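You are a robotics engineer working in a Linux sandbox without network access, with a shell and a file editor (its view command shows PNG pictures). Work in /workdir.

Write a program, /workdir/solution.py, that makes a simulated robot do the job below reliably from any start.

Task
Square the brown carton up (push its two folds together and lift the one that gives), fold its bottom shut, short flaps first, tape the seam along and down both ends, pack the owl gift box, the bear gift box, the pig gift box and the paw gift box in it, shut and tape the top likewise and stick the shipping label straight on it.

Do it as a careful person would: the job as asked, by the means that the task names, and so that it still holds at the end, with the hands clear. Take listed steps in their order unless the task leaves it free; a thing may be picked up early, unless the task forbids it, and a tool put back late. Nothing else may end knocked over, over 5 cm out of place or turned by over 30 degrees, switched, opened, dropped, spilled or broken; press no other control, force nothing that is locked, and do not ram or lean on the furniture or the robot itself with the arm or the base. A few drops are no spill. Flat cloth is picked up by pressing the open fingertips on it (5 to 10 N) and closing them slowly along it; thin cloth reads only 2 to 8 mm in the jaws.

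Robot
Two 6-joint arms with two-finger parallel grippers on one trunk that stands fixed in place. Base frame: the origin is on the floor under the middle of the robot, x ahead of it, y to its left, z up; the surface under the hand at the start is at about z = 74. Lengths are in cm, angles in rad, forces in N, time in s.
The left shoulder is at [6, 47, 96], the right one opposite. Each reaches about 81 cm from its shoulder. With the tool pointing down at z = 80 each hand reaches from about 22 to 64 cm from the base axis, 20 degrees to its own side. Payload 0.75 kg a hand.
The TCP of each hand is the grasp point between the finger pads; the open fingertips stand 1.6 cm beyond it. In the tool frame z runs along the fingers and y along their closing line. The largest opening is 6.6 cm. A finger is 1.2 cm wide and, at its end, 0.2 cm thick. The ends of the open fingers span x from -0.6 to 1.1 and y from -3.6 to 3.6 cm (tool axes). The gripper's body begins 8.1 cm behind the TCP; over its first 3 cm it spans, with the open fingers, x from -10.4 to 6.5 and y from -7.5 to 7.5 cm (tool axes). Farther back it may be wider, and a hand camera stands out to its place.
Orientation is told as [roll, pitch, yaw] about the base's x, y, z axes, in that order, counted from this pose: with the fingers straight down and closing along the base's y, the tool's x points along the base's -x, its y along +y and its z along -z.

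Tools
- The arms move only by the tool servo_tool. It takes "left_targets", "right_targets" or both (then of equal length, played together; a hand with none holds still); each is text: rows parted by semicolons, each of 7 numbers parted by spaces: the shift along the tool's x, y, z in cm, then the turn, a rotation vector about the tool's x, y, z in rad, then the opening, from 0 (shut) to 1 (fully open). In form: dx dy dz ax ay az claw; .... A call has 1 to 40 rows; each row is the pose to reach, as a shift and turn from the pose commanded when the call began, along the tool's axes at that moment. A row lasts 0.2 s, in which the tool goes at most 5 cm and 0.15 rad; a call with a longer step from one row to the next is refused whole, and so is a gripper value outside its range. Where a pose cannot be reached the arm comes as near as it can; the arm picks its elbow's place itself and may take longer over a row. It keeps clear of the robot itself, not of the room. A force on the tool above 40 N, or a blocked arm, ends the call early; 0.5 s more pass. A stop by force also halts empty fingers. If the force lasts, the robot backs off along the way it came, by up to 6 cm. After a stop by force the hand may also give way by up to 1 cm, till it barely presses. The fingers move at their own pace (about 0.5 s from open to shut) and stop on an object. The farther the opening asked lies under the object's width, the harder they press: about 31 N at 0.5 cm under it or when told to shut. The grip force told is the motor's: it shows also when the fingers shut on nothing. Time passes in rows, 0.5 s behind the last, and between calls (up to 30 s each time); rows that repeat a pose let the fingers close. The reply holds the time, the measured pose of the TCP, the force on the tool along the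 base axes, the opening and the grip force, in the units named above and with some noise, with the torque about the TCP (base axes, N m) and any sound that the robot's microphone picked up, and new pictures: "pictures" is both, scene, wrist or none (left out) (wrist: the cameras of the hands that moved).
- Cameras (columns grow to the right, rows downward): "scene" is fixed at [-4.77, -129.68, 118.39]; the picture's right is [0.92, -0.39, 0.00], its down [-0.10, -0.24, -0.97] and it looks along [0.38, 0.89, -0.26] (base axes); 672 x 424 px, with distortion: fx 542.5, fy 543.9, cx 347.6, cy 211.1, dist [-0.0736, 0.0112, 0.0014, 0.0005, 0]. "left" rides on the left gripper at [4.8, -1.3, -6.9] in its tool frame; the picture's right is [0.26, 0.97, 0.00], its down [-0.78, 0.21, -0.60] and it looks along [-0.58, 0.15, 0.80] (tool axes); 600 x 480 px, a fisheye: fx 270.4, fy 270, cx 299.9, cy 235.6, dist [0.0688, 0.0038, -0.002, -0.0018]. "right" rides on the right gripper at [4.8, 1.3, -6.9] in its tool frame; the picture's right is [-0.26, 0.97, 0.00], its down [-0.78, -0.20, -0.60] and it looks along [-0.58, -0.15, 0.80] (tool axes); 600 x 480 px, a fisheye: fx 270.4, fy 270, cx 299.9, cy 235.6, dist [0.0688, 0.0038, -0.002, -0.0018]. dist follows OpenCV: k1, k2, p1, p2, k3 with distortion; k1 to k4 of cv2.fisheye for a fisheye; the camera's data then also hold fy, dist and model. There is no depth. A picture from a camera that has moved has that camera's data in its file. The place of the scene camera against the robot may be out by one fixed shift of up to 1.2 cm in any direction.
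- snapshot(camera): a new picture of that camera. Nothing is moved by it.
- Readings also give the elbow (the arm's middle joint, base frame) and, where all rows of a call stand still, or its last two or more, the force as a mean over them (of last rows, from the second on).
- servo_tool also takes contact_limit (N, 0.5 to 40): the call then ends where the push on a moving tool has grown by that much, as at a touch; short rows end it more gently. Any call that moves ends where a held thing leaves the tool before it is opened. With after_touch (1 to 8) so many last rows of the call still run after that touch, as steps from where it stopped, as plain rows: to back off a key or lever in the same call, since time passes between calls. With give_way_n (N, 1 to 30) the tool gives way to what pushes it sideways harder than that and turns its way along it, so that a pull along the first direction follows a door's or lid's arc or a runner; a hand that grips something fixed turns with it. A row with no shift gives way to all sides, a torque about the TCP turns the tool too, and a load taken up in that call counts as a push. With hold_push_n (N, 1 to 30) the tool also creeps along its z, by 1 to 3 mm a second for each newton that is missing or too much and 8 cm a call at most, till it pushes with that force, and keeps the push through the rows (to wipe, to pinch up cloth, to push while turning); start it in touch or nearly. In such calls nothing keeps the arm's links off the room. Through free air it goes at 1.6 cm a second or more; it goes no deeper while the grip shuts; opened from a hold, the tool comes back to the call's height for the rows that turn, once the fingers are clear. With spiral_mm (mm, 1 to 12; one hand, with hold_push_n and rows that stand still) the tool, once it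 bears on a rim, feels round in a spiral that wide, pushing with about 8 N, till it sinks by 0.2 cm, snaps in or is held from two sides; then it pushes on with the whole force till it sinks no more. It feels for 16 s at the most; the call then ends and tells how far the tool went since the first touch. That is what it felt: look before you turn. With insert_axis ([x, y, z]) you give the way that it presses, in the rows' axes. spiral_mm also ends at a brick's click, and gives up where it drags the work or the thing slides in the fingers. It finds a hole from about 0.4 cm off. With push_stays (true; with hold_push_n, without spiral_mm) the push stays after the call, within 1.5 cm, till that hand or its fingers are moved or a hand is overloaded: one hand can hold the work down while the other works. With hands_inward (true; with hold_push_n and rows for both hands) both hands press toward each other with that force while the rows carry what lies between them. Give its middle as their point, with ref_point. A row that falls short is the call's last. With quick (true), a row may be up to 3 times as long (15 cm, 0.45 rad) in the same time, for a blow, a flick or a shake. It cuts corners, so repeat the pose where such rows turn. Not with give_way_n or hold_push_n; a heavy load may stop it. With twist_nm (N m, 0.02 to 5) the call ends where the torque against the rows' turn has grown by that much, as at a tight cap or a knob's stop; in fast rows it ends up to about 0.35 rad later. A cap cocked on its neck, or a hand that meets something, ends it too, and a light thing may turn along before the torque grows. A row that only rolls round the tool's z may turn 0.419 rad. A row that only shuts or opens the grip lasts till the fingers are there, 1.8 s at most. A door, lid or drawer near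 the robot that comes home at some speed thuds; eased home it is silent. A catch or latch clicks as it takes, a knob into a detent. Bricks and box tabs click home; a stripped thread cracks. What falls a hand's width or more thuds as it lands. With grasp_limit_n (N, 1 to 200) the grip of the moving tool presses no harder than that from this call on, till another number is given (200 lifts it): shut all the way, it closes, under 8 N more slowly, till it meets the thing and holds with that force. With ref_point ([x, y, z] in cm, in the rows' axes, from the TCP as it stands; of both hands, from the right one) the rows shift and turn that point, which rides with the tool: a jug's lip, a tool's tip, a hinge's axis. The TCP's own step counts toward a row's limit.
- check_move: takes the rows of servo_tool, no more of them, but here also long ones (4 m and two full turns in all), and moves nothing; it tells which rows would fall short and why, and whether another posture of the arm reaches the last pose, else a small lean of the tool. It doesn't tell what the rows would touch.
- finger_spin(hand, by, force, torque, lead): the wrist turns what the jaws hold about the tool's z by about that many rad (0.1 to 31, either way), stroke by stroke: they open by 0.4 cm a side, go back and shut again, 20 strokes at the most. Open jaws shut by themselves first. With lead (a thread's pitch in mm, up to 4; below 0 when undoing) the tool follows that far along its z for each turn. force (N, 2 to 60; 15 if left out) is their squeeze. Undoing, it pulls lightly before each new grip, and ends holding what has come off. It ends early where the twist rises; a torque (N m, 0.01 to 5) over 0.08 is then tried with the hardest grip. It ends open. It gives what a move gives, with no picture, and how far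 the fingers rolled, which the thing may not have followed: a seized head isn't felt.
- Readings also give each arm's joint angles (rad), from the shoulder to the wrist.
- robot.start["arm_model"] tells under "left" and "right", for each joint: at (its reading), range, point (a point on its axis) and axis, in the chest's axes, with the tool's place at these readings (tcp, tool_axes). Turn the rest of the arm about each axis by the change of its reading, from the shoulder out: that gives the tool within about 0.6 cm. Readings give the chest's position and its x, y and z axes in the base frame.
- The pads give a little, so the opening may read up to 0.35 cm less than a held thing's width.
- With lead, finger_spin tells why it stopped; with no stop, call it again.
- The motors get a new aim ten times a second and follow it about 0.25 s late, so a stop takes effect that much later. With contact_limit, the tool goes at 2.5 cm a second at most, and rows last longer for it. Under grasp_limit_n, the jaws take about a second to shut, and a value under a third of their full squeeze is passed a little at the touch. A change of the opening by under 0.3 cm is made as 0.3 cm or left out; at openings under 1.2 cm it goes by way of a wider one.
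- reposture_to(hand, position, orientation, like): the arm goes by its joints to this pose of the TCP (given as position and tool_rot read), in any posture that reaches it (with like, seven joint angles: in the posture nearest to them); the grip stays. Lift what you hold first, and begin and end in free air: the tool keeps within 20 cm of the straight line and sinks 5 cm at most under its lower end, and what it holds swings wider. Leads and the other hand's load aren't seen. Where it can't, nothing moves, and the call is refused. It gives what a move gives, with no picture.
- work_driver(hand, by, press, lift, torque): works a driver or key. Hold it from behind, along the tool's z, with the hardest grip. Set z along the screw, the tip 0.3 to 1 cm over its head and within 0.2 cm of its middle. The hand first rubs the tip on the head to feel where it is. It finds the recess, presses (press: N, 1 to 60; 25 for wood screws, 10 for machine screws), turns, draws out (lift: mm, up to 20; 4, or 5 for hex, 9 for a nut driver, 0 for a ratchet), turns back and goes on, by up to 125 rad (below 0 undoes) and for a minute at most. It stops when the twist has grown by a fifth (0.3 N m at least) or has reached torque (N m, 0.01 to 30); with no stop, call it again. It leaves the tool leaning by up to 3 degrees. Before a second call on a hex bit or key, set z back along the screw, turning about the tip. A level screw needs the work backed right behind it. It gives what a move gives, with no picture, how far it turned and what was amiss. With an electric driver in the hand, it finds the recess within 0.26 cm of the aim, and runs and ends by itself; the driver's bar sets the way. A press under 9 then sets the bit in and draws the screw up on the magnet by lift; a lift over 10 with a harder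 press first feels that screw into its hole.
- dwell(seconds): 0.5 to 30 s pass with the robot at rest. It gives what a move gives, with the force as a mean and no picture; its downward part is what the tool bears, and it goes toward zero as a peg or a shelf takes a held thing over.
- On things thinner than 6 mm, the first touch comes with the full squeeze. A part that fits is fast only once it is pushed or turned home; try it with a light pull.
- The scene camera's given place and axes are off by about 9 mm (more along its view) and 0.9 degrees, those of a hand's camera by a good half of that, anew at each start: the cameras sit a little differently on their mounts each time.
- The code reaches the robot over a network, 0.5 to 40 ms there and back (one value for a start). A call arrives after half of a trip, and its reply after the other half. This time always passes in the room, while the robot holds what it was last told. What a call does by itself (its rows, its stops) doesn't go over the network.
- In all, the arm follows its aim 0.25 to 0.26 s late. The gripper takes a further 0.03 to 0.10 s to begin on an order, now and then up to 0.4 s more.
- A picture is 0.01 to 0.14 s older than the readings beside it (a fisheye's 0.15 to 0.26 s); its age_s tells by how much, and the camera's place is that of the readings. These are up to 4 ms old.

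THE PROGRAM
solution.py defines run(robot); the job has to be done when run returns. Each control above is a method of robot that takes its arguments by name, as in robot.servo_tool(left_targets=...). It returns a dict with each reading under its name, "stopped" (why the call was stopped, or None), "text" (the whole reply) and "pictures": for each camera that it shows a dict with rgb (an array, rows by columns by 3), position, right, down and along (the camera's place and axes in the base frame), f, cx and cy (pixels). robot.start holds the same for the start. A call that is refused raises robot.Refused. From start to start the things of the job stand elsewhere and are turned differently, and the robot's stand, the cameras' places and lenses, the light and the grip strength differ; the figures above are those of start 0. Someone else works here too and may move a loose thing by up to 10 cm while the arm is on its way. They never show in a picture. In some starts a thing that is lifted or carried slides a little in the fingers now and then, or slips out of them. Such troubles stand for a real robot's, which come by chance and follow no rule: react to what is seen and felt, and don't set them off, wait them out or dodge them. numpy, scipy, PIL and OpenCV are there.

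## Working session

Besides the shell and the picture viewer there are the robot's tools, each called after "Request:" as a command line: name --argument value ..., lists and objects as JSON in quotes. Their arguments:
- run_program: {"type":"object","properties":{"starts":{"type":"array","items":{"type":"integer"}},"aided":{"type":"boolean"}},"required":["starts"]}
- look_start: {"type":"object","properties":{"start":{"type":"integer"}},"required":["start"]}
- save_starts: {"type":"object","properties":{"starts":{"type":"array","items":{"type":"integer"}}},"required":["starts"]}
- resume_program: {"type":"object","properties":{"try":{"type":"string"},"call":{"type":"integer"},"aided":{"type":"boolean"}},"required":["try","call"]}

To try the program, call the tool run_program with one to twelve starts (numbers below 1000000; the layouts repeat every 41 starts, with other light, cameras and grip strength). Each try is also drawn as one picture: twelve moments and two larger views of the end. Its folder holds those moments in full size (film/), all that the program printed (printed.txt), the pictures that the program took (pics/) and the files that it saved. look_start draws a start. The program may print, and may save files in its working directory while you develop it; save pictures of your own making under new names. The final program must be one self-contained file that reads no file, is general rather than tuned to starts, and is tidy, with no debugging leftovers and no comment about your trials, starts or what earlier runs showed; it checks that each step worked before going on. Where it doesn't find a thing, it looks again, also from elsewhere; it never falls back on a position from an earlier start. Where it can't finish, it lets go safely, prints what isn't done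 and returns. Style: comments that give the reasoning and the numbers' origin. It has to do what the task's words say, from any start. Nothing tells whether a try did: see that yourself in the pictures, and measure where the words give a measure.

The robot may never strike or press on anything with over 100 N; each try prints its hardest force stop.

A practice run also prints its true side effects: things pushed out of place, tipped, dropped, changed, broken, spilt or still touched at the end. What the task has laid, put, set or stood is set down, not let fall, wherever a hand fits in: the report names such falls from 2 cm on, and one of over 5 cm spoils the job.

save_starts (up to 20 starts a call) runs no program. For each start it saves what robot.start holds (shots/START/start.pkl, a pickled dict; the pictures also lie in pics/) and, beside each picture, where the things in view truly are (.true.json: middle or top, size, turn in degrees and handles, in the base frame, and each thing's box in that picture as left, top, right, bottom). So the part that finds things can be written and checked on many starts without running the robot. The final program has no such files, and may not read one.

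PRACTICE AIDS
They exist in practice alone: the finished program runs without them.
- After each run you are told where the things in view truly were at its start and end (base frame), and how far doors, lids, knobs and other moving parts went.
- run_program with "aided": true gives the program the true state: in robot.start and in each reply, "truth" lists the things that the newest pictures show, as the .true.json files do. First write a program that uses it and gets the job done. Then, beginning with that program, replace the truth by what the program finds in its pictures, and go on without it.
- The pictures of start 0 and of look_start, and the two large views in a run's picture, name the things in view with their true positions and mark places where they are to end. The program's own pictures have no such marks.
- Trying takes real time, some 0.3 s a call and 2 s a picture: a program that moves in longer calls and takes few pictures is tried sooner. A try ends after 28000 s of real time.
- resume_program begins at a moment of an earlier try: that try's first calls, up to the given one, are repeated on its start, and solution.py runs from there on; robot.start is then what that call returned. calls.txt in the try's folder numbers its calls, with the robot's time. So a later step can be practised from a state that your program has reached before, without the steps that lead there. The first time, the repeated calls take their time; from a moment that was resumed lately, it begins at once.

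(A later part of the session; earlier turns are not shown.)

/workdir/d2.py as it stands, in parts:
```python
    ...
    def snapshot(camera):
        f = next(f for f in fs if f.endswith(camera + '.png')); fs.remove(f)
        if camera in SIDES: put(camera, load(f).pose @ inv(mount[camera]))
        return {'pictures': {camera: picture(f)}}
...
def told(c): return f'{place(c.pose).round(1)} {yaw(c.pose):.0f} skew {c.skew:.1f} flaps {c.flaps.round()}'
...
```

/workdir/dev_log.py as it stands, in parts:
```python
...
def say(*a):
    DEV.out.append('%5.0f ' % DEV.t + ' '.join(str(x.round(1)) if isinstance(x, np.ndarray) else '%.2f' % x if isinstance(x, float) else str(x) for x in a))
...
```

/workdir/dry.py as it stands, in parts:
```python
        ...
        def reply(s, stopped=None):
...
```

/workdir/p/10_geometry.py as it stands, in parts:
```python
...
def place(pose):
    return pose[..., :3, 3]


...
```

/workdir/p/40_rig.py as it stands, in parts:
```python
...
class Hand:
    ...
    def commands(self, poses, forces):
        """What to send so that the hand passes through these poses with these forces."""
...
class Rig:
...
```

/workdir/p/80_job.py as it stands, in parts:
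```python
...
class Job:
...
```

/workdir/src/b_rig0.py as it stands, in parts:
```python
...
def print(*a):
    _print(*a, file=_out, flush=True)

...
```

```bash
cd /workdir; sed -n 225,385p p/30_things.py; cat runs/146_start241/printed.txt; cat runs/146_start244/printed.txt; cat runs/146_start239/printed.txt
```

```text
        sides = rz(vec(90, -90) + self.skew) @ at(-WIDTH) @ rz(-self.skew) @ at(-BOARD / 2)
        return np.concatenate([ends, sides])

    @property
    def parts(self):
        """The four flaps, then the four walls."""
        creases, down = self.creases, self.height / 2
        flaps, walls = creases @ ry(self.flaps) @ at(z=FLAP / 2), creases @ at(z=-down)
        return ([Block(p, vec(BOARD / 2, h, FLAP / 2)) for p, h in zip(flaps, self.HALVES)]
                + [Block(p, vec(BOARD / 2, h, down)) for p, h in zip(walls, self.HALVES)])

    def panels(self, step):
        """The rims of the flaps, which are cut 0.25 cm narrow, and of the walls."""
        rims = []
        for crease, angle, half, low in zip(self.creases, self.flaps, self.HALVES, (BOARD, BOARD, 0, 0)):
            down = self.height / 2 - low
            rims += [rectangle(crease @ ry(angle) @ at(z=FLAP / 2) @ ry(-90), FLAP / 2, half - 0.25, step),
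                     rectangle(crease @ at(z=-down) @ ry(-90), down, half + BOARD / 2, step)]
        return rims

    @property
    def outline(self):
        return np.concatenate(self.panels(1.0))

    def varied(self, change, frame):
        return super().varied(change, frame).but(skew=self.skew + change[6], flaps=self.flaps + change[7:])

    @property
    def bulk(self):
        top = FLAP * max(0, cos(self.flaps).max())
        half = vec(LENGTH + BOARD, WIDTH + BOARD, (top + self.height) / 2)
        return moved(at(z=top - half[2]), filling(half, 2.5))


def raised(flat, angle):
    """The carton as it lies once its short walls have risen so, with its frame at the bottom rim."""
    middle = at(-WALL / 2, -WIDTH * cos(angle), BOARD + WIDTH * sin(angle))
    return Carton(flat.pose @ middle @ rz(-90) @ rx(90), skew=angle - 90)


def flattened(carton):
    """The reverse: how a lying carton would lie if flat, and how far its short walls have risen."""
    if isinstance(carton, Flat):
        return carton, Flat.ANGLE
    angle = 90 + carton.skew
    pose = carton.pose @ inv(raised(Flat(at()), angle).pose)
    return Flat(at(*place(pose)[:2], TABLE) @ rz(yaw(pose))), angle


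# ==== The room that is left =======================================================================

# The robot's own bench, the arms' feet and the post behind them.
FIXED = [Block(at(-2.5, 0, 80.3), vec(20.5, 60, 3)), Block(at(-22, 3, 125), vec(5, 9, 45)),
         Block(at(5, 47, 88), vec(9, 9, 5)), Block(at(5, -47, 88), vec(9, 9, 5))]
TABLE_TOP = Block(at(50, 0, TABLE - 50), vec(200, 200, 50))
MAP_X, MAP_Y = np.arange(10, 95, 0.5), np.arange(-95, 70, 0.5)

# One way of doing a step: the hand and its waypoints, the least clearance on the way, how much is
# wrong with it in all, the balls that it sweeps, and the values of the options that it took.
Plan = namedtuple('Plan', 'side path room cost swept choice')


def shortfall(room, enough):
    """What too little clearance costs; a collision costs far more."""
    return np.maximum(enough - room, 0) ** 2 + 30 * np.maximum(0.1 - room, 0)


def total_cost(plans):
    return sum(plan.cost for plan in plans)


def least_room(plans):
    return min(plan.room for plan in plans)


class Scene:
    """What is known of the table: the job's things, its near edge, and where else it is bare."""

    def __init__(self):
        self.things = {}
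        self.edge = vec(0, 17)  # x = edge[0] * y + edge[1]
        # Distance from the nearest foreign thing. Until the table has been seen it is taken to
        # be covered with them, about 20 cm high.
        self.bare = np.full((len(MAP_X), len(MAP_Y)), -9.0)

    def blocks(self, *left_out):
        return [block for name, thing in self.things.items() if name not in left_out
                for block in thing.blocks()]

    def without(self, *names, **added):
        scene = Scene()
        scene.edge, scene.bare = self.edge, self.bare
        scene.things = {name: thing for name, thing in self.things.items() if name not in names} | added
        return scene

    def inside_edge(self, points):
        return points[..., 0] - np.polyval(self.edge, points[..., 1])

    def gap_to_foreign(self, bulk):
        """Of foreign things only the ground is known. They are taken to rise from it at 2 in 1,
        which is steeper than the leaflet that leans behind the work."""
        i = np.clip((bulk[..., 0] - MAP_X[0]) * 2, 0, len(MAP_X) - 1).astype(int)
        j = np.clip((bulk[..., 1] - MAP_Y[0]) * 2, 0, len(MAP_Y) - 1).astype(int)
        rise = np.maximum(bulk[..., 2] - TABLE - 2, 0)
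        return (0.9 * self.bare[i, j] + 0.45 * rise - bulk[..., 3]).min(-1)

    def gaps(self, bulk, blocks, bare=3.0):
        """Clearances of a set of balls, one for each obstacle, along the last axis."""
        blocks = [TABLE_TOP._replace(bare=bare), *FIXED, *blocks]
        gaps = [self.gap_to_foreign(bulk), *(gap_to_block(bulk, block) for block in blocks)]
        return np.stack(np.broadcast_arrays(*gaps), -1)

    def ranked(self, side, paths, claw, blocks, choices, cost=0.0, load=NOTHING, beside=NOTHING,
               enough=2.0, count=1):
        """The best few of the paths. Each clearance under `enough` adds to an option's cost.

        `beside` are the other arm's balls. Options are looked at in the order of what their
        joints alone cost, until none that is left can be better.
        """
        joints, span = posture(side, paths)
        jumps = np.abs(np.diff(joints, axis=1)).max((1, 2), initial=0) > 120
        slack = np.where(jumps, -9, joint_room(joints, span).min(1))
        floor = np.ravel(cost) + shortfall(slack, enough)
        order, plans = np.argsort(floor), []
        for first in range(0, len(order), 24):
            batch = order[first:first + 24]
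            if len(plans) == count and floor[batch[0]] >= plans[-1].cost - 0.3:
                break
            bulk = arm_bulk(side, joints[batch], claw, load)
            these = [b._replace(pose=b.pose[batch]) if b.pose.ndim == 4 else b for b in blocks]
            gaps = np.column_stack([self.gaps(bulk, these).min(1),
                                    gap_to_itself(bulk, load).min(1),
                                    gap_between(bulk, beside).min(1)])
            costs = floor[batch] + shortfall(gaps, enough).sum(1)
            plans += [Plan(side, paths[i], min(slack[i], gaps[k].min()), costs[k], bulk[k],
                           SimpleNamespace(**{name: v[i, 0] for name, v in vars(choices).items()}))
                      for k, i in enumerate(batch)]
            plans = sorted(plans, key=lambda plan: plan.cost)[:count]
        return plans

    def best(self, *args, **kwargs):
        return self.ranked(*args, **kwargs)[0]


def tightened(plan, room, enough=2.0):
    """The plan with one more clearance taken into account."""
    return plan._replace(room=min(plan.room, room), cost=plan.cost + shortfall(room, enough))


def best_pair(lefts, rights):
    """Of two hands' plans, played together, the pair that goes best. Each arm may be 1 cm from
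    where it is read, so they keep 1 cm more from each other than from things."""
    lowest, best = np.inf, None
    for left, right in sorted(itertools.product(lefts, rights), key=lambda pair: pair[0].cost + pair[1].cost):
        if left.cost + right.cost < lowest - 0.2:
            right = tightened(right, gap_between(left.swept, right.swept).min() - 1)
            if left.cost + right.cost < lowest:
                lowest, best = left.cost + right.cost, (left, right)
    return best


Could not square the carton up: stopped in row 7 (right hand): the force on the tool passed its limit at 48 N (the readings are from after the stop); the commanded pose is now the measured one
Could not square the carton up: stopped in row 8 (right hand): the force on the tool passed its limit at 46 N (the readings are from after the stop); the commanded pose is now the measured one
Could not square the carton up: stopped in row 10 (right hand): the force on the tool passed its limit at 42 N (the readings are from after the stop); the commanded pose is now the measured one
Could not square the carton up: stopped in row 8 (right hand): the force on the tool passed its limit at 45 N (the readings are from after the stop); the commanded pose is now the measured one
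Could not square the carton up: stopped in row 11 (right hand): the force on the tool passed its limit at 42 N (the readings are from after the stop); the commanded pose is now the measured one
Could not square the carton up: there is no room for the hands at the carton
Could not square the carton up: stopped in row 6 (right hand): the force on the tool passed its limit at 48 N (the readings are from after the stop); the commanded pose is now the measured one
Could not square the carton up: stopped in row 7 (right hand): the force on the tool passed its limit at 45 N (the readings are from after the stop); the commanded pose is now the measured one
Not done: square the carton up; stand it up; fold the short bottom flaps; fold the long bottom flaps; tape the bottom; turn it over; open its top; pack the owl gift box; pack the pig gift box; pack the paw gift box; pack the bear gift box; fold the short top flaps; fold the long top flaps; tape the top; take the label; lay the label on; press the label down; put the gun back
Could not square the carton up: stopped in row 4 (left hand): the force on the tool passed its limit at 40 N (the readings are from after the stop); the commanded pose is now the measured one
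Could not square the carton up: stopped in row 3 (left hand): the force on the tool passed its limit at 44 N (the readings are from after the stop); the commanded pose is now the measured one
Could not square the carton up: stopped in row 4 (left hand): the force on the tool passed its limit at 45 N (the readings are from after the stop); the commanded pose is now the measured one
Could not square the carton up: stopped in row 4 (left hand): the force on the tool passed its limit at 42 N (the readings are from after the stop); the commanded pose is now the measured one
Could not square the carton up: stopped in row 4 (left hand): the force on the tool passed its limit at 40 N (the readings are from after the stop); the commanded pose is now the measured one
Could not square the carton up: stopped in row 4 (left hand): the force on the tool passed its limit at 50 N (the readings are from after the stop); the commanded pose is now the measured one
Could not square the carton up: there is no room for the hands at the carton
Could not stand it up: a pose is out of the right arm's reach
Could not stand it up: a pose is out of the right arm's reach
Could not stand it up: a pose is out of the right arm's reach
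Could not stand it up: a pose is out of the right arm's reach
Could not stand it up: a pose is out of the right arm's reach
Could not stand it up: a pose is out of the right arm's reach
Could not stand it up: a pose is out of the right arm's reach
Could not stand it up: a pose is out of the right arm's reach
Not done: stand it up; fold the short bottom flaps; fold the long bottom flaps; tape the bottom; turn it over; open its top; pack the owl gift box; pack the pig gift box; pack the paw gift box; pack the bear gift box; fold the short top flaps; fold the long top flaps; tape the top; take the label; lay the label on; press the label down; put the gun back
Could not make room: the bear box is not under the hand
Could not make room: a pose is out of the left arm's reach
Not done: make room; square the carton up; stand it up; fold the short bottom flaps; fold the long bottom flaps; tape the bottom; turn it over; open its top; pack the owl gift box; pack the pig gift box; pack the paw gift box; pack the bear gift box; fold the short top flaps; fold the long top flaps; tape the top; take the label; lay the label on; press the label down; put the gun back
```

```bash
cd /workdir; cat peek.py; echo ------; cat peek2.py; echo -----; cat mkf.py; echo ----; cat add_n.py; echo ----; cat tmp/cl.py; echo; python3 tmp/cl.py 146 241 0 1000 | head -120
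```

```text
import numpy as np
def run(robot):
    S = robot.start; o = open('out.txt', 'w')
    for s in ('left', 'right'): print(s, S[s + '_position'], S[s + '_tool_rot'], S[s + '_wrist_force'], S[s + '_width'], file=o)
    T = {}
    for c in ('scene', 'right', 'left'):
        t = robot.snapshot(camera=c)['truth']; T.update({x['name']: x for x in (t['things'] if isinstance(t, dict) else t)})
    for k in ('brown carton right wall', 'brown carton left wall'):
        if k in T: print({a: T[k].get(a) for a in ('centre', 'pivot', 'axis', 'now')}, file=o)
------
import numpy as np
from scipy.spatial.transform import Rotation as R
DOWN = np.diag([-1., 1, -1])
MODE = 'level'
def run(robot):
    S = robot.start; o = open('out.txt', 'w')
    def tell(S, tag, cams=('scene',)):
        T = {}
        for c in cams:
            t = robot.snapshot(camera=c)['truth']; T.update({x['name']: x for x in (t['things'] if isinstance(t, dict) else t)})
        print(tag, *[(S[s + '_position'], S[s + '_wrist_force']) for s in ('left', 'right')], file=o)
        for k in ('brown carton right wall', 'brown carton left wall'):
            if k in T: print('    ', k[13:], [T[k].get(a) for a in ('centre', 'pivot', 'axis', 'now')], file=o)
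        o.flush(); return T
    T = tell(S, 'start', ('scene', 'left', 'right'))
    print([k for k in T if 'carton' in k], T.get('brown carton'), file=o)
    def go(side, d, n=2):
        M = R.from_euler('xyz', S[side + '_tool_rot']).as_matrix() @ DOWN
        v = M.T @ np.array(d)
        return robot.servo_tool(**{side + '_targets': ';'.join('%f %f %f 0 0 0 0' % tuple(v * (i + 1) / n) for i in range(n))})
    ax = np.array(T['brown carton right wall']['axis']); y = np.cross([0, 0, 1], ax); y *= np.sign(y[1])
    for i in range(10):
        r = go('left', y * 1.5); tell(r, f'step {i}', ('scene', 'left') if i % 3 == 2 else ('scene',))
-----
"""mkf.py RUN START CALL STEP LAST 'carton expr' [add]: dev build that resumes a final run"""
exec(open('/workdir/d2.py').read())
import zlib, py_compile
r, n, call, first, last = map(int, sys.argv[1:6]); E = eyes_after_survey((r, n)); f = f'/workdir/tmp/job{r}_{n}.pkl'
job = Job(SimpleNamespace(Refused=KeyError, start=shot(0)[0])); job.things.update(E.scene.things); job.scene.edge, job.scene.bare = E.scene.edge, E.scene.bare
if not os.path.exists(f):
    job.eyes.survey = lambda: 0; job.lay_out(); pickle.dump({k: freeze(getattr(job, k)) for k in ('folding', 'taping', 'packing', 'packer', 'needed')}, open(f, 'wb'))
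J = pickle.load(open(f, 'rb')); folding, taping, packing = (thaw(J[k]) for k in ('folding', 'taping', 'packing')); T = job.things
for g in GIFT_SIZES: del T[g]
C = lambda spot, *f, fl=False: Carton(None, f, fl).put_at(spot)
T['carton'] = eval(sys.argv[6]); print('folding', told(folding), 'taping', told(taping), 'packing', told(packing))
S = dict(call=call, t=0, things={k: freeze(v) for k, v in T.items()}, map=(job.scene.edge, job.scene.bare), eyes=(E.mounts, E.casts), job=J, hands={s: dict(faults=h.faults) for s, h in E.rig.hands.items()})
s = ''.join(open(f).read() for f in sorted(glob.glob('/workdir/p/[1-8]*.py')) + ['truth.py', 'dev_log.py', 'dev_job.py'] + sys.argv[7:])
s += f"""
RESUME = {zlib.compress(pickle.dumps(S))!r}
FIRST, LAST, RESCUE, QUIET = {first}, {last}, 0, 0
_restore = restore
def restore(job, S):
    _restore(job, S)
    for h in job.rig.hands.values(): h.read(job.rig.robot.start); h.halt()
"""
open('/workdir/solution.py', 'w').write(s); py_compile.compile('/workdir/solution.py', doraise=True)
----

_rw = Job.raise_walls; _N = [0]
def raise_walls(self):
    _N[0] += 1
    if _N[0] > 3: raise SystemError('enough')
    _rw(self)
Job.raise_walls = raise_walls
_mv = Rig.move
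def move3(self, ways, *a, **k):
    import sys
    r = _mv(self, ways, *a, **k)
    if sys._getframe(1).f_code.co_name in ('raise_walls', 'squeeze_along'):
        say(' R', place(self.right.now), self.right.miss, 'L', self.left.miss)
    return r
Rig.move = move3
----
import sys, glob, os
r, s, t0, t1 = map(int, sys.argv[1:]); d = f'/workdir/runs/{r:03d}_start{s}'
P = sorted(glob.glob(d + '/pics/*.png'), key=lambda f: (int(os.path.basename(f).split('_')[0]), f))[3:]; out = []
for l in map(str.split, open(d + '/calls.txt')):
    p = P.pop(0).split('_')[-1][0].upper() if l[3] == 'snapshot' else ''
    if t0 < float(l[1]) < t1: out.append(f'{l[0]}{p}' if p else f"{l[0]}:{float(l[1]):.0f}" + 'd' * (l[3] == 'dwell'))
print(' '.join(out))

2R 3S 4:2 5:4 6:5d 7L 8:7 9:8d 10L 11:10 12:12 13:14d 14R 15:15 16:16d 17R 18:19 19:20d 20R 21:34 22:35d 23R 24:38 25:39d 26R 27:42 28:43d 29R 30:47 31:48d 32R 33:50 34:51d 35R 36:53 37:54d 38R 39:58 40:59d 41R 42:63 43:64d 44R 45:68 46:69d 47R 48:75 49:79 50:80d 51L 52:82 53:83d 54L 55:85 56:86d 57L 58:90 59:91d 60L 61:95 62:96d 63L 64:98 65:99d 66L 67:104 68:105d 69L 70:108 71:109d 72L 73:113 74:114d 75L 76:152 77:153d 78L 79S 80:155 81:156d 82L 83:159 84:162 85:164 86:166 87:167d 88L 89:170 90:171 91:173 92:175 93:176d 94L 95S 96:179 97:180d 98L 99:183 100:186 101:188 102:193 103:194d 104L 105:196 106:198 107:200 108:202 109:203d 110L 111S 112:204 113:205d 114L 115:208 116:212 117:214 118:219 119:220d 120L 121:222 122:224 123:226 124:232 125:233d 126L 127S 128:235 129:236d 130L 131:239 132:243 133:245 134:249 135:250d 136L 137:253 138:254 139:256 140:260 141:262 142:263d 143R 144S 145:280 146:280d 147R 148S 149:283 150:284 151:290 152:291 153:292d 154R 155S 156:304 157:305d 158R 159S 160:308 161:308 162:315 163:317 164:318d 165R 166S 167:325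 168:329 169:330d 170L 171R 172S 173:333 174:334 175:336 176:337 177:339 178:341d 179:344 180:348 181:351 182:353 183:354d 184R 185S 186:359 187:363 188:364d 189L 190R 191S 192:367 193:368 194:370 195:371 196:373 197:375d 198:378 199:382 200:386 201:387 202:388d 203R 204S 205:393 206:397 207:398d 208L 209R 210S 211:401 212:402 213:404 214:405 215:408 216:410d 217:413 218:416 219:420 220:421 221:422d 222R 223S 224:427 225:431 226:432d 227L 228R 229S 230:435 231:436 232:439 233:440 234:442 235:444d 236:447 237:450 238:454 239:455 240:456d 241R 242S 243:461 244:465 245:466d 246L 247R 248S 249:469 250:470 251:473 252:474 253:476 254:478d 255:482 256:485 257:488 258:490 259:491d 260R 261S 262:496 263:501 264:502d 265L 266R 267S 268:505 269:505 270:508 271:509 272:514 273:518 274:520 275:521d 276R 277S 278:526 279:530 280:531d 281L 282R 283S 284:534 285:535 286:538 287:538 288:544 289:548 290:550 291:550d 292R 293S 294:556 295:560 296:561d 297L 298R 299S 300:564 301:565 302:568 303:568 304:573 305:578 306:579 307:580d 308R 309S 310:586 311:590 312:591d 313L 314R 315S 316:594 317:594 318:597 319:598 320:603 321:607 322:609 323:610d 324R 325S 326:615 327:619 328:620d 329L 330R 331S 332:623 333:624 334:627 335:628 336:633 337:637 338:639 339:640d 340R 341S 342:645 343:649 344:650d 345L 346R 347S 348:653 349:654 350:657 351:657 352:663 353:667 354:668 355:670d 356R 357S 358:672 359:676 360:677d 361L 362S 363:679d 364:682 365:686 366:688 367:689d 368R 369S 370:695 371:699 372:700d 373L 374R 375S 376:703 377:704 378:706 379:707 380:712 381:716 382:718 383:719d 384R 385S 386:724 387:729 388:730d 389L 390R 391S 392:733 393:733 394:736 395:737 396:738 397:740d 398:744 399:747 400:751 401:752 402:753d 403R 404S 405:758 406:762 407:763d 408L 409R 410S 411:766 412:767 413:770 414:770 415:776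 416:780 417:782 418:783d 419R 420S 421:787 422:791 423:792d 424L 425R 426S 427:795 428:796 429:799 430:799 431:801 432:803d 433:807 434:810 435:814 436:816
```

```bash
cd /workdir; cat > solution.py <<'E'
import numpy as np
def run(robot):
    S = robot.start; o = open('out.txt', 'w')
    for s in ('left', 'right'): print(s, S[s + '_position'], S[s + '_tool_rot'], S[s + '_wrist_force'], S[s + '_wrist_torque'], S[s + '_width'], np.round(np.degrees(S[s + '_joint angles']), 1), file=o)
    T = {}
    for c in ('scene', 'right', 'left'):
        t = robot.snapshot(camera=c)['truth']; T.update({x['name']: x for x in (t['things'] if isinstance(t, dict) else t)})
    for k in ('brown carton right wall', 'brown carton left wall'):
        if k in T: print({a: T[k].get(a) for a in ('centre', 'pivot', 'axis', 'now')}, file=o)
E
```

```text
(no output)
```

Request:
resume_program --try "146_start241" --call 176 --aided true

```text
start 241: the program ran to its end; ended at 337 s after 3 calls; force stops 0; side effects: pk carton back is still touched; pk carton left is still touched; picture: runs/147_start241/film.png
truly, at the start (base frame, cm): owl gift box middle [41.9, 21.1, 76.1], turned -122.0 degrees; brown carton inside top [41.4, -19.9, 82.3], turned -81.0 degrees; bear gift box middle [29.7, 4.5, 75.6], turned 104.0 degrees; pig gift box middle [38.3, 2.5, 75.7], turned -168.0 degrees; paw gift box middle [29.8, 22.0, 75.4], turned 48.0 degrees; shipping label middle [51.8, 2.4, 81.5], turned -98.0 degrees; brown carton back bottom flap middle [39.2, -36.4, 75.1], turned to 0.0 degrees (shut 90.0, open 0.0); brown carton front bottom flap middle [36.7, -20.6, 74.2], turned to 0.0 degrees (shut 90.0, open 0.0); brown carton left bottom flap middle [36.7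, -17.6, 74.8], turned to 0.0 degrees (shut 90.0, open 0.0); brown carton back wall middle [48.2, -35.0, 75.1], turned to 178.0 degrees (shut 90.0, open 0.0); brown carton left wall middle [45.3, -16.3, 74.8], turned to 2.0 degrees (shut 90.0, open 0.0); brown carton right bottom flap middle [40.1, -39.4, 74.5], turned to -0.0 degrees (shut 90.0, open 0.0); brown carton back top flap middle [57.3, -33.6, 75.1], turned to 0.0 degrees (shut 90.0, open 0.0); brown carton front top flap middle [54.8, -17.8, 74.2], turned to 0.0 degrees (shut 90.0, open 0.0); brown carton left top flap middle [53.9, -14.9, 74.8], turned to 0.0 degrees (shut 90.0, open 0.0); red tape gun middle [45.2, -57.7, 76.9], turned 35.0 degrees
truly, at the end (base frame, cm): brown carton middle [34.8, -10.2, 74.2], turned -107.0 degrees; owl gift box middle [51.9, 29.9, 76.1], turned -120.0 degrees; bear gift box middle [52.1, 16.3, 75.6], turned 60.0 degrees; paw gift box middle [60.3, 41.9, 75.4], turned 80.0 degrees; shipping label middle [51.8, 2.5, 81.5], turned -98.0 degrees; brown carton back wall middle [30.1, -25.5, 75.1], turned to 178.0 degrees (shut 90.0, open 0.0); brown carton left wall middle [35.6, -7.3, 74.8], turned to 2.0 degrees (shut 90.0, open 0.0); brown carton right wall middle [29.3, -28.4, 74.5], turned to 2.0 degrees (shut 90.0, open 0.0); brown carton back top flap middle [38.9, -28.1, 75.1], turned to 0.0 degrees (shut 90.0, open 0.0); brown carton left bottom flap middle [27.3, -4.8, 74.8], turned to 0.0 degrees (shut 90.0, open 0.0); brown carton left top flap middle [44.0, -9.8, 74.8], turned to -0.1 degrees (shut 90.0, open 0.0); brown carton back bottom flap middle [21.4, -22.9, 75.1], turned to 0.0 degrees (shut 90.0, open 0.0); brown carton right top flap middle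 [37.6, -30.9, 74.5], turned to -0.0 degrees (shut 90.0, open 0.0); brown carton right bottom flap middle [20.9, -25.9, 74.5], turned to -0.0 degrees (shut 90.0, open 0.0); brown carton front top flap middle [43.5, -12.8, 74.2], turned to 0.2 degrees (shut 90.0, open 0.0); brown carton front bottom flap middle [26.0, -7.5, 74.2], turned to 0.0 degrees (shut 90.0, open 0.0)
truly, parts that move: brown carton back bottom flap turns from 90 (shut) to 0 (open) degrees: 0 at the start, 0 to 0 on the way, 0 at the end; brown carton front bottom flap turns from 90 (shut) to 0 (open) degrees: 0 at the start, 0 to 0 on the way, 0 at the end; brown carton left bottom flap turns from 90 (shut) to 0 (open) degrees: 0 at the start, 0 to 0 on the way, 0 at the end; brown carton back wall turns from 90 (shut) to 0 (open) degrees: 178 at the start, 178 to 178 on the way, 178 at the end; brown carton left wall turns from 90 (shut) to 0 (open) degrees: 2 at the start, 2 to 2.1 on the way, 2 at the end; brown carton right bottom flap turns from 90 (shut) to 0 (open) degrees: -0 at the start, -0 to -0 on the way, -0 at the end; brown carton back top flap turns from 90 (shut) to 0 (open) degrees: 0 at the start, 0 to 0 on the way, 0 at the end; brown carton front top flap turns from 90 (shut) to 0 (open) degrees: 0 at the start, 0 to 0.2 on the way, 0.2 at the end
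```

```bash
cd /workdir; cat runs/147_start241/out.txt; cat tmp/v4.py; python3 tmp/v4.py 3 600 146:241:170,171,172,184,185,190
```

```text
left [37.56, -1.06, 76.42] [0.038, -0.01, -0.356] [-2.9, 5.9, 13.1] [-0.01, 0.08, -0.07] 0.0 [57.5 61.   0.  46.2 -2.2 73.6 37.6]
right [32.25, -18.7, 76.8] [0.004, -0.056, -0.232] [-3.0, -3.1, 22.1] [0.01, 0.14, -0.02] 0.0 [ 48.6  27.2   0.  113.5  -4.4  37.8  65.3]
{'centre': [29.3, -28.4, 74.5], 'pivot': [31.6, -20.7, 74.3], 'axis': [-0.96, 0.29, 0.0], 'now': 2.0}
{'centre': [35.6, -7.3, 74.8], 'pivot': [33.3, -15.0, 74.9], 'axis': [-0.96, 0.29, 0.0], 'now': 2.0}
import sys
exec(open('/workdir/d2.py').read())
fs, names = [], []
for a in sys.argv[3:]:
    r, s, ns = a.split(':'); P = call_pics((int(r), int(s)))
    fs += [P[int(n)] for n in ns.split(',')]; names += ns.split(',')
sheet(fs, int(sys.argv[1]), int(sys.argv[2]), names)
```

View /workdir/tmp/a.png

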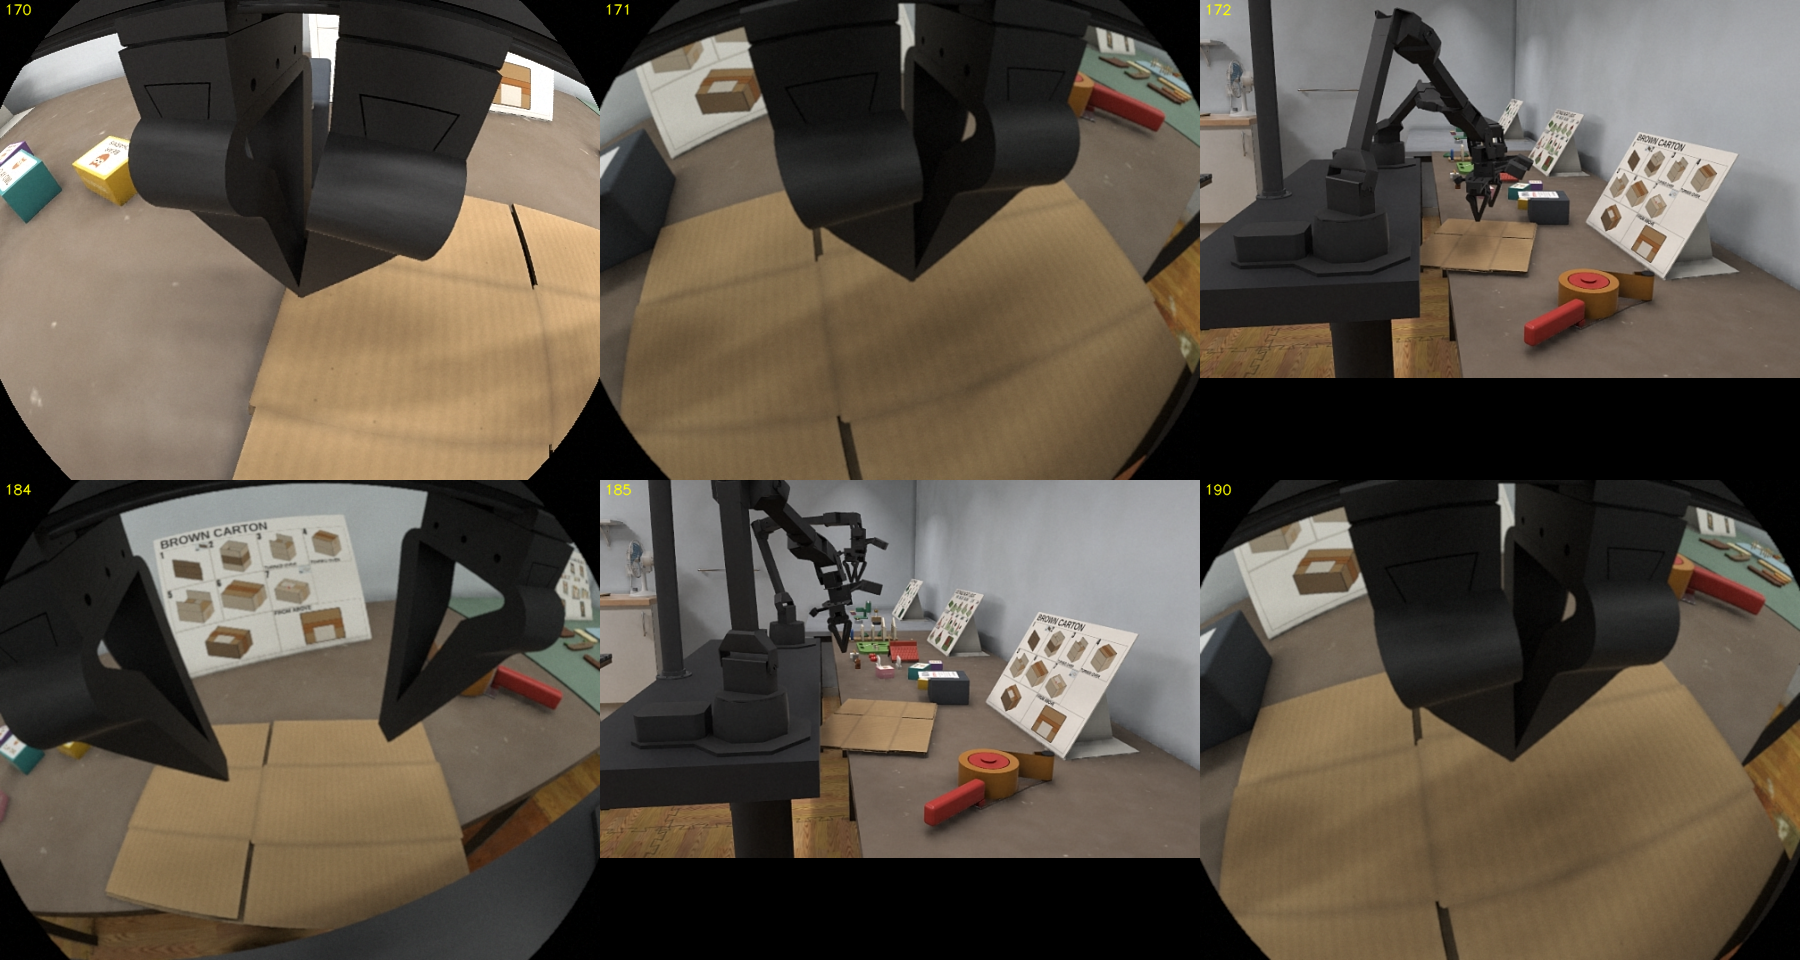

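```bash
cd /workdir; export OMP_NUM_THREADS=1 OPENBLAS_NUM_THREADS=1; cat add_sq.py; cat > add_drag.py <<'E'

_send = Rig.send; _D = [0]
def send(self, commands, **limits):
    import sys
    if sys._getframe(2).f_code.co_name not in ('drag', 'press') and sys._getframe(3).f_code.co_name not in ('press',):
        return _send(self, commands, **limits)
    n = len(next(iter(commands.values())))
    say('call from', sys._getframe(2).f_code.co_name, list(commands), n)
    for i in range(0, n, 2):
        take = self.take
        def t(reply):
            take(reply)
            say('   ', *[f"{s[0]} sent {np.round(place(self.hands[s].sent), 1)} read {np.round(place(self.hands[s].reading), 1)} F {reply[s + '_wrist_force']}" for s in commands])
            return reply
        self.take = t
        try: _send(self, {s: c[i:i + 2] for s, c in commands.items()}, **limits)
        finally: del self.take
    if sys._getframe(2).f_code.co_name == 'drag':
        raise SystemError('enough')
    return False
Rig.send = send
_ch = choose_squaring_spot
def choose_squaring_spot(scene, carton, folding):
    r = _ch(scene, carton, folding)
    say('from', told(carton), 'to', told(r[0]), [(round(p.cost, 1), round(p.room, 1), vars(p.choice)) for p in r[1]])
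    return r
def let_go(self): raise SystemError('enough')
Job.let_go = let_go
E
cat dev_log.py | head -60; cat dev_job.py
```

```text
_send1 = Rig.send
def send_sq(self, commands, **limits):
    f = sys._getframe(); names = []
    while f: names.append(f.f_code.co_name); f = f.f_back
    if names[1] != 'move' or names[2] not in ('raise_walls', 'squeeze_along'): return _send1(self, commands, **limits)
    n = len(next(iter(commands.values()))); k = int(np.ceil(n / np.ceil(n / 9)))
    for a in range(0, n, k):
        try: _send1(self, {s: c[a:a + k] for s, c in commands.items()}, **limits)
        finally:
            r = self.robot.snapshot(camera='scene'); t = r['truth']; T = {x['name']: x for x in (t['things'] if isinstance(t, dict) else t)}; w = T.get('brown carton right wall')
            if w:
                p, c = vec(*w['pivot']), vec(*w['centre']); ax = vec(*w['axis']); p = p + ax * (ax @ (c - p)); d = (c - p) / norm(c - p); fold = p + 16.2 * d; e = place(self.right.now) - fold
                say(' wall %.0f slope %.0f' % (w['now'], atan2(d[2], -d[1])), 'crease', p, 'yaw %.0f' % atan2(-ax[1], -ax[0]), 'tip-fold (out, up, along)', vec(e @ d, e @ np.cross(ax, d), e @ ax), 'miss', self.right.miss, 'F', -vec(*r['right_wrist_force']).round() if 'right_wrist_force' in r else '', 'L', self.left.miss)
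            else: say(' miss', self.right.miss, 'L', self.left.miss)
    return False
import sys
Rig.send = send_sq
def attempt1(self, title, step):
    try: step(); return True
    except self.troubles as t: print(t); return False
Job.attempt = attempt1


# ======== DEV: logging ========
import pickle, time as _time, traceback, zlib
np.set_printoptions(suppress=True, linewidth=200, precision=2)
DEV = SimpleNamespace(T={}, t=0.0, shots=[], calls=[], looks=[], out=[], t0=_time.time(), states={})
def say(*a):
    DEV.out.append('%5.0f ' % DEV.t + ' '.join(str(x.round(1)) if isinstance(x, np.ndarray) else '%.2f' % x if isinstance(x, float) else str(x) for x in a))
def note(reply):
    DEV.t = reply.get('t', DEV.t)
    t = reply.get('truth') or []
    DEV.T = {**DEV.T, **{x['name']: dict(x, t=DEV.t) for x in (t['things'] if isinstance(t, dict) else t)}}
    slim = {k: v for k, v in reply.items() if k not in ('pictures', 'truth', 'text', 'arm_model')}
    slim = DEV.last = {**getattr(DEV, 'last', {}), 'heard': '', **slim}
    for c, p in (reply.get('pictures') or {}).items():
        DEV.shots.append(dict(camera=c, crc=zlib.crc32(np.ascontiguousarray(p['rgb']).tobytes()), reply=slim, T=DEV.T))
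    return slim
_take = Rig.take
def take(self, reply):
    _take(self, reply)
    DEV.calls.append((note(reply), {s: (h.aim, h.now, h.force) for s, h in self.hands.items()}))
    if reply.get('stopped') and 'as much as was asked' not in reply['stopped']: say('STOP', reply['stopped'][:150])
    if reply.get('heard') and (not QUIET or set(reply['heard'].split(', ')) != {'rip'}): say('heard', reply['heard'])
    return reply
Rig.take = take
def dev_run(robot, main):
    note(robot.start)
    try: main(robot)
    except Trouble: pass
    except BaseException as e: say(repr(e), '<', ' '.join(f'{f.name}:{f.lineno}' for f in traceback.extract_tb(e.__traceback__)[3:]))
    say('real %.0f s, %d calls, %d pictures' % (_time.time() - DEV.t0, len(DEV.calls), len(DEV.shots)))
    open('out.txt', 'w').write('\n'.join(DEV.out) + '\n')
    pickle.dump({k: getattr(DEV, k) for k in ('shots', 'calls', 'looks', 'states')}, open('log.pkl', 'wb'))


# ======== DEV: truth comparison, resume ========
DEV.n = 0
class Proxy:
    def __init__(s, robot): s.robot, s.start, s.Refused = robot, robot.start, robot.Refused
    def __getattr__(s, k):
        def call(**kw):
            r = getattr(s.robot, k)(**kw); DEV.n += 1
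            if k == 'snapshot': note(r)
            return r
        return call
def truth_of(name, guess, age=1.0):
    T = {k: v for k, v in DEV.T.items() if v['t'] > DEV.t - age}
    try: return true_thing(T, 'flat' if isinstance(guess, Flat) else name, guess)
    except Exception as e: say('truth?', repr(e))
def off(th, tr):
    if tr is None: return '(no truth) at', np.r_[place(th.pose), yaw(th.pose)]
    per = 90 if isinstance(th, Gift) and th.half[0] == th.half[1] else th.PERIOD
    r = ['err', np.r_[place(th.pose) - place(tr.pose), wrap(yaw(th.pose) - yaw(tr.pose), per)]]
    if isinstance(th, Carton): r += [np.r_[th.skew - tr.skew, th.flaps - tr.flaps].round().astype(int), 'true', np.r_[place(tr.pose), yaw(tr.pose)], np.r_[tr.skew, tr.flaps].round().astype(int)]
    return r
_view, _tried, _glance, _grip_on, _survey, _approach, _grip, _press = Eyes.view, Eyes.tried, Eyes.glance, Eyes.grip_on, Eyes.survey, Job.reach, Rig.grip, Rig.press
def view(self, camera):
    v = _view(self, camera); v.arms = np.vstack([h.bulk() for h in self.rig.hands.values()]); v.crc = zlib.crc32(np.ascontiguousarray(v.rgb).tobytes()); DEV.views = getattr(DEV, 'views', [])[-5:] + [v]; return v
def tried(self, *a, **k):
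    g = _tried(self, *a, **k); DEV.merits = getattr(DEV, 'merits', []) + [g.merit]; DEV.tried = (getattr(DEV, 'tried', []) + [g.thing])[-len(DEV.merits):]; return g
def record(self, kind, name, cameras, before, after, **more):
    tr = truth_of(name, after)
    DEV.looks.append(dict(kind=kind, name=name, t=DEV.t, before=freeze(before), after=freeze(after), true=freeze(tr), views=[(v.camera, v.crc, v.pose) for v in DEV.views[-len(cameras):]],
        arms=np.vstack([h.bulk() for h in self.rig.hands.values()]), others=[tuple(b) for b in self.scene.blocks(name)], casts=self.casts, **more))
    return tr
def glance(self, name, *cameras, **k):
    before, DEV.merits = self.scene.things[name], []
    ok = _glance(self, name, *cameras, **k); th = self.scene.things[name]
    tr = record(self, 'glance', name, cameras, before, th, or_else=[freeze(x) for x in k.get('or_else', ())])
    bad = tr is not None and (not ok or apart(th.pose, tr.pose)[0] > .7 or isinstance(th, Carton) and np.abs(np.r_[th.flaps - tr.flaps, 3 * (th.skew - tr.skew)]).max() > 11)
    if bad or not ok or not QUIET or isinstance(th, Carton) and (not near(before.pose, th.pose, 1.5, 4) or np.abs(before.flaps - th.flaps).max() > 8):
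        say('#%d' % (len(DEV.looks) - 1), 'BAD' if bad else 'see' if ok else 'MISS', name, ''.join(c[0] for c in cameras), max([m for m, t in zip(DEV.merits, DEV.tried) if t is th] or DEV.merits[:1]), *off(th, tr))
    if bad and RESCUE: self.scene.things[name] = tr; return True
    return ok
def grip_on(self, side, name, thing, *cameras, **k):
    grip = self.rig.hands[side].load.grip; DEV.merits = []; g = _grip_on(self, side, name, thing, *cameras, **k); tip = self.rig.hands[side].now; th = thing.but(pose=tip @ inv(g))
    tr = record(self, 'grip', name, cameras, thing.but(pose=tip @ inv(grip)), th, tip=tip)
    if name == 'gun' or not QUIET or not near(g, grip, .5, 4) or max(DEV.merits) < .7:
        say('#%d grip' % (len(DEV.looks) - 1), name, max(DEV.merits), to_steps(inv(g) @ grip), *(('roller err', place(th.pose @ at(*Gun.ROLLER)) - place(tr.pose @ at(*Gun.ROLLER))) if tr and name == 'gun' else ()))
    return g
def survey(self):
    _survey(self)
    say('faults', *[h.faults for h in self.rig.hands.values()]); say(*[x for k, th in self.scene.things.items() for x in (k, off(th, truth_of(k, th, 999))[1])])
_calibrate = Eyes.calibrate
def calibrate(self):
    DEV.states['cal'] = dict(things={k: freeze(v) for k, v in self.scene.things.items()}, views=[(v.camera, v.crc, v.reading, v.arms) for v in self.views], T=DEV.T, casts=self.casts); _calibrate(self)
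Eyes.calibrate = calibrate
def approach(self, *a, **k):
    plans = _approach(self, *a, **k)
    for p in plans:
        if p.room < (.5 if QUIET else 1): say('  ', tell(p))
    return plans
def grip(self, side, claw, *a):
    w = _grip(self, side, claw, *a)
    if claw == 0 and not QUIET: say('  width', w, 'miss', self.hands[side].miss)
    return w
def press(self, side, pose, *a):
    f = _press(self, side, pose, *a)
    if not QUIET or apart(f, pose)[0] > .6: say('  press', side, place(f) - place(pose))
    return f
Eyes.view, Eyes.tried, Eyes.glance, Eyes.grip_on, Eyes.survey, Job.reach, Rig.grip, Rig.press = view, tried, glance, grip_on, survey, approach, grip, press
def freeze(x): return (type(x).__name__, {k: v for k, v in vars(x).items() if k != 'parts'}) if isinstance(x, Thing) else x
def thaw(x):
    if not isinstance(x, tuple): return x
    if x[0] == 'Gift': return Gift(x[1]['pose'], 2 * x[1]['half'])
    t = object.__new__(globals()[x[0]]); vars(t).update(x[1]); return t
KEPT = ('folding', 'taping', 'packing', 'packer', 'needed')
def save(job):
    return dict(call=DEV.n, t=DEV.t, things={k: freeze(v) for k, v in job.things.items()}, map=(job.scene.edge, job.scene.bare), eyes=(dict(job.eyes.mounts), job.eyes.casts), job={k: freeze(getattr(job, k)) for k in KEPT},
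        hands={s: {k: v for k, v in vars(h).items() if k != 'load'} for s, h in job.rig.hands.items()})
def restore(job, S):
    DEV.n = S['call']; job.things.update({k: thaw(v) for k, v in S['things'].items()}); job.scene.edge, job.scene.bare = S['map']; job.eyes.mounts, job.eyes.casts = S['eyes']
    for k, v in S['job'].items(): setattr(job, k, thaw(v))
    for s, h in job.rig.hands.items(): vars(h).update(S['hands'][s])
_einit = Eyes.__init__
def einit(self, rig):
    if RESUME: self.rig, self.scene, self.views = rig, rig.scene, []
    else: _einit(self, rig)
Eyes.__init__ = einit
_steps = Job.steps
def steps(job):
    if RESUME: restore(job, pickle.loads(zlib.decompress(RESUME)))
    def wrapped(k, title, step):
        def go():
            DEV.states.setdefault(k, save(job)); say('==', k, title)
            try: step()
            except job.troubles as e: say('TROUBLE', e, '<', ' '.join(f'{f.name}:{f.lineno}' for f in traceback.extract_tb(e.__traceback__)[1:-1])); raise
        return title, go
    return [wrapped(k, *s) for k, s in enumerate(_steps(job), 1) if FIRST <= k <= LAST]
Job.steps = steps
_run = run
def run(robot): dev_run(Proxy(robot), _run)
def watch(cls, name, fmt=lambda self, r, *a, **k: [r]):
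    f = getattr(cls, name)
    def g(self, *a, **k):
        r = f(self, *a, **k); o = fmt(self, r, *a, **k)
        if o is not None: say(' ', name, *o)
        return r
    setattr(cls, name, g)
watch(Job, 'touch_table', lambda self, r, *a: [r] if abs(r) > .4 else None)
def peek(rig, tag='peek'):
    rig.robot.snapshot(camera='scene'); th = rig.scene.things.get('carton'); tr = truth_of('carton', th if isinstance(th, Carton) else lying(th))
    if tr: say('  ', tag, np.r_[place(tr.pose), yaw(tr.pose)], np.r_[tr.skew, tr.flaps].round().astype(int))
    return tr
watch(Rig, 'wait', lambda self, r, s: peek(self, 'held') and None if s > 5 and not QUIET else None)
watch(Eyes, 'sees_tape', lambda self, r, *a: None if r == 1 else [r, a])
_let_go = Job.let_go
def let_go(self):
    try: _let_go(self)
    except Exception as e: say('LET GO', repr(e), '<', ' '.join(f'{f.name}:{f.lineno}' for f in traceback.extract_tb(e.__traceback__)[1:-1])); raise
Job.let_go = let_go
```

```bash
cd /workdir; export OMP_NUM_THREADS=1 OPENBLAS_NUM_THREADS=1; grep -n "def told\|def tell" -A3 truth.py d2.py | head -30; sed -i 's/told(carton), .to., told(r\[0\])/np.r_[place(carton.pose), yaw(carton.pose)], "to", np.r_[place(r[0].pose), yaw(r[0].pose)]/' add_drag.py; sed -i 's/, vars(p.choice)) for/) for/' add_drag.py; sed -n 168,215p p/30_things.py; time python3 mkf.py 146 241 166 3 3 'Flat(at(34.8,-10.2,TABLE)@rz(-17))' add_drag.py
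```

```text
truth.py:71:def tell(p, opts=True):
truth.py-72-    r, w = p.choice._why()
truth.py-73-    return f"{p.choice._name}/{p.side[0]} {p.room:.1f} {w if r < p.room + .01 else 'other'}" + (' ' + ' '.join(f'{k[:4]}={v:g}' for k, v in vars(p.choice).items() if k[0] != '_') if opts else '')
--
d2.py:190:def told(c): return f'{place(c.pose).round(1)} {yaw(c.pose):.0f} skew {c.skew:.1f} flaps {c.flaps.round()}'
d2.py-191-def call_pics(r):
d2.py-192-    L = [l.split() for l in open(rdir(r) + '/calls.txt')]
d2.py-193-    return dict(zip([int(l[0]) for l in L if l[3] == 'snapshot'], pics_of(r)[3:]))
DEPTH = WALL / 2 + FLAP  # from the middle of a wall to the end of its flap
SHORT, LONG = (0, 1), (2, 3)  # the flaps at +x and -x, and at -y and +y


class Flat(Thing):
    """The carton as it comes. Its frame is on the table under the middle of its lower long wall,
    with x toward the top flaps and y toward the left fold."""
    MIDDLE, HALF = at(0, -WIDTH, 0.6), vec(DEPTH, LENGTH + WIDTH, 0.6)
    ANGLE = 2  # the short walls' slope, by which the right fold stands 0.55 cm off the table
    parts = [Block(MIDDLE, HALF)]
    bulk = moved(MIDDLE, filling(HALF, 1.0))
    outline = rectangle(MIDDLE @ rx(-1) @ at(z=0.2), *HALF[:2])


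class Carton(Thing):
    """The squared carton. Its frame is in the middle of the rim that is worked on, level with the
    long flaps' creases, with x along the seam and z out of the carton.

    `flaps` are the angles of that rim's flaps, 0 when straight and 90 when shut. `floored` says
    that the other end is shut, `skew` by how much the walls are out of square.
    """
    HALVES = WIDTH, WIDTH, LENGTH, LENGTH
    CLEAR = property(lambda self: 0.73 if self.flaps.min() > 80 else 0.8)  # tape hides the seam

    def __init__(self, pose, flaps=(0, 0, 0, 0), floored=False, skew=0.0):
        super().__init__(pose)
        self.flaps, self.floored, self.skew = vec(*flaps), floored, skew

    @property
    def height(self):
        return WALL + (BOARD / 2 if self.floored else FLAP)

    def standing(self, x, y, azimuth):
        return self.but(pose=at(x, y, TABLE + self.height) @ rz(azimuth))

    def fallen(self):
        """Standing, or lying on a long wall; with one end shut, also upside down."""
        shut = self.floored or self.flaps.min() > 80
        carton = Carton(None, floored=shut).standing(*self.middle[:2], yaw(self.pose))
        middle = carton.pose @ at(z=WIDTH + BOARD - carton.height)
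        facing = 180 * (self.pose[:3, 2] @ middle[:3, 1] > 0)
        lying = [carton.but(pose=middle @ rz(turn) @ rx(90) @ at(z=WALL / 2)) for turn in (facing, facing + 180)]
        return [carton, *lying, Carton(None, [90] * 4).put_at(carton)][:4 if shut else 2]

    def put_at(self, other):
        return self.standing(*place(other.pose)[:2], yaw(other.pose))

    def with_flaps(self, pair, angle):
folding [ 36.  -10.   92.1] 143 skew 0.0 flaps [0. 0. 0. 0.] taping [ 36.  -10.   92.1] 143 skew 0.0 flaps [0. 0. 0. 0.] packing [32.   6.  84.3] 95 skew 0.0 flaps [-20. -20. -45. -45.]
real	1m2.075s
user	1m1.688s
sys	0m0.428s
```

Request:
resume_program --try "146_start241" --call 166 --aided true

```text
start 241: the program ran to its end; ended at 354 s after 36 calls; force stops 0; side effects: none; picture: runs/148_start241/film.png
truly, at the start (base frame, cm): owl gift box middle [41.9, 21.1, 76.1], turned -122.0 degrees; brown carton inside top [41.4, -19.9, 82.3], turned -81.0 degrees; bear gift box middle [29.7, 4.5, 75.6], turned 104.0 degrees; pig gift box middle [38.3, 2.5, 75.7], turned -168.0 degrees; paw gift box middle [29.8, 22.0, 75.4], turned 48.0 degrees; shipping label middle [51.8, 2.4, 81.5], turned -98.0 degrees; brown carton back bottom flap middle [39.2, -36.4, 75.1], turned to 0.0 degrees (shut 90.0, open 0.0); brown carton front bottom flap middle [36.7, -20.6, 74.2], turned to 0.0 degrees (shut 90.0, open 0.0); brown carton left bottom flap middle [36.7, -17.6, 74.8], turned to 0.0 degrees (shut 90.0, open 0.0); brown carton back wall middle [48.2, -35.0, 75.1], turned to 178.0 degrees (shut 90.0, open 0.0); brown carton left wall middle [45.3, -16.3, 74.8], turned to 2.0 degrees (shut 90.0, open 0.0); brown carton right bottom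 flap middle [40.1, -39.4, 74.5], turned to -0.0 degrees (shut 90.0, open 0.0); brown carton back top flap middle [57.3, -33.6, 75.1], turned to 0.0 degrees (shut 90.0, open 0.0); brown carton front top flap middle [54.8, -17.8, 74.2], turned to 0.0 degrees (shut 90.0, open 0.0); brown carton left top flap middle [53.9, -14.9, 74.8], turned to 0.0 degrees (shut 90.0, open 0.0); red tape gun middle [45.2, -57.7, 76.9], turned 35.0 degrees
truly, at the end (base frame, cm): brown carton middle [34.8, -10.0, 74.2], turned -107.0 degrees; owl gift box middle [51.9, 29.9, 76.1], turned -120.0 degrees; brown carton inside top [30.6, -8.7, 82.3], turned -107.0 degrees; bear gift box middle [52.1, 16.3, 75.6], turned 60.0 degrees; pig gift box middle [39.9, 31.9, 75.7], turned -169.0 degrees; paw gift box middle [60.3, 41.9, 75.4], turned 80.0 degrees; shipping label middle [51.8, 2.5, 81.5], turned -98.0 degrees; brown carton back wall middle [30.0, -25.3, 75.1], turned to 178.0 degrees (shut 90.0, open 0.0); brown carton left wall middle [35.7, -7.2, 74.8], turned to 2.0 degrees (shut 90.0, open 0.0); brown carton left bottom flap middle [27.4, -4.6, 74.8], turned to 0.0 degrees (shut 90.0, open 0.0); brown carton front bottom flap middle [26.1, -7.3, 74.2], turned to 0.1 degrees (shut 90.0, open 0.0); brown carton front top flap middle [43.5, -12.8, 74.2], turned to 0.2 degrees (shut 90.0, open 0.0); brown carton right wall middle [29.1, -28.2, 74.5], turned to 2.0 degrees (shut 90.0, open 0.0); brown carton back bottom flap middle [21.3, -22.6, 75.1], turned to 0.0 degrees (shut 90.0, open 0.0); brown carton back top flap middle [38.7, -28.0, 75.1], turned to 0.0 degrees (shut 90.0, open 0.0); brown carton left top flap middle [44.1, -9.8, 74.8], turned to 0.0 degrees (shut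 90.0, open 0.0)
truly, parts that move: brown carton back bottom flap turns from 90 (shut) to 0 (open) degrees: 0 at the start, 0 to 0 on the way, 0 at the end; brown carton front bottom flap turns from 90 (shut) to 0 (open) degrees: 0 at the start, 0 to 0.1 on the way, 0.1 at the end; brown carton left bottom flap turns from 90 (shut) to 0 (open) degrees: 0 at the start, 0 to 0 on the way, 0 at the end; brown carton back wall turns from 90 (shut) to 0 (open) degrees: 178 at the start, 178 to 178 on the way, 178 at the end; brown carton left wall turns from 90 (shut) to 0 (open) degrees: 2 at the start, 2 to 2.1 on the way, 2 at the end; brown carton right bottom flap turns from 90 (shut) to 0 (open) degrees: -0 at the start, -0 to -0 on the way, -0 at the end; brown carton back top flap turns from 90 (shut) to 0 (open) degrees: 0 at the start, 0 to 0 on the way, 0 at the end; brown carton front top flap turns from 90 (shut) to 0 (open) degrees: 0 at the start, 0 to 0.2 on the way, 0.2 at the end
```

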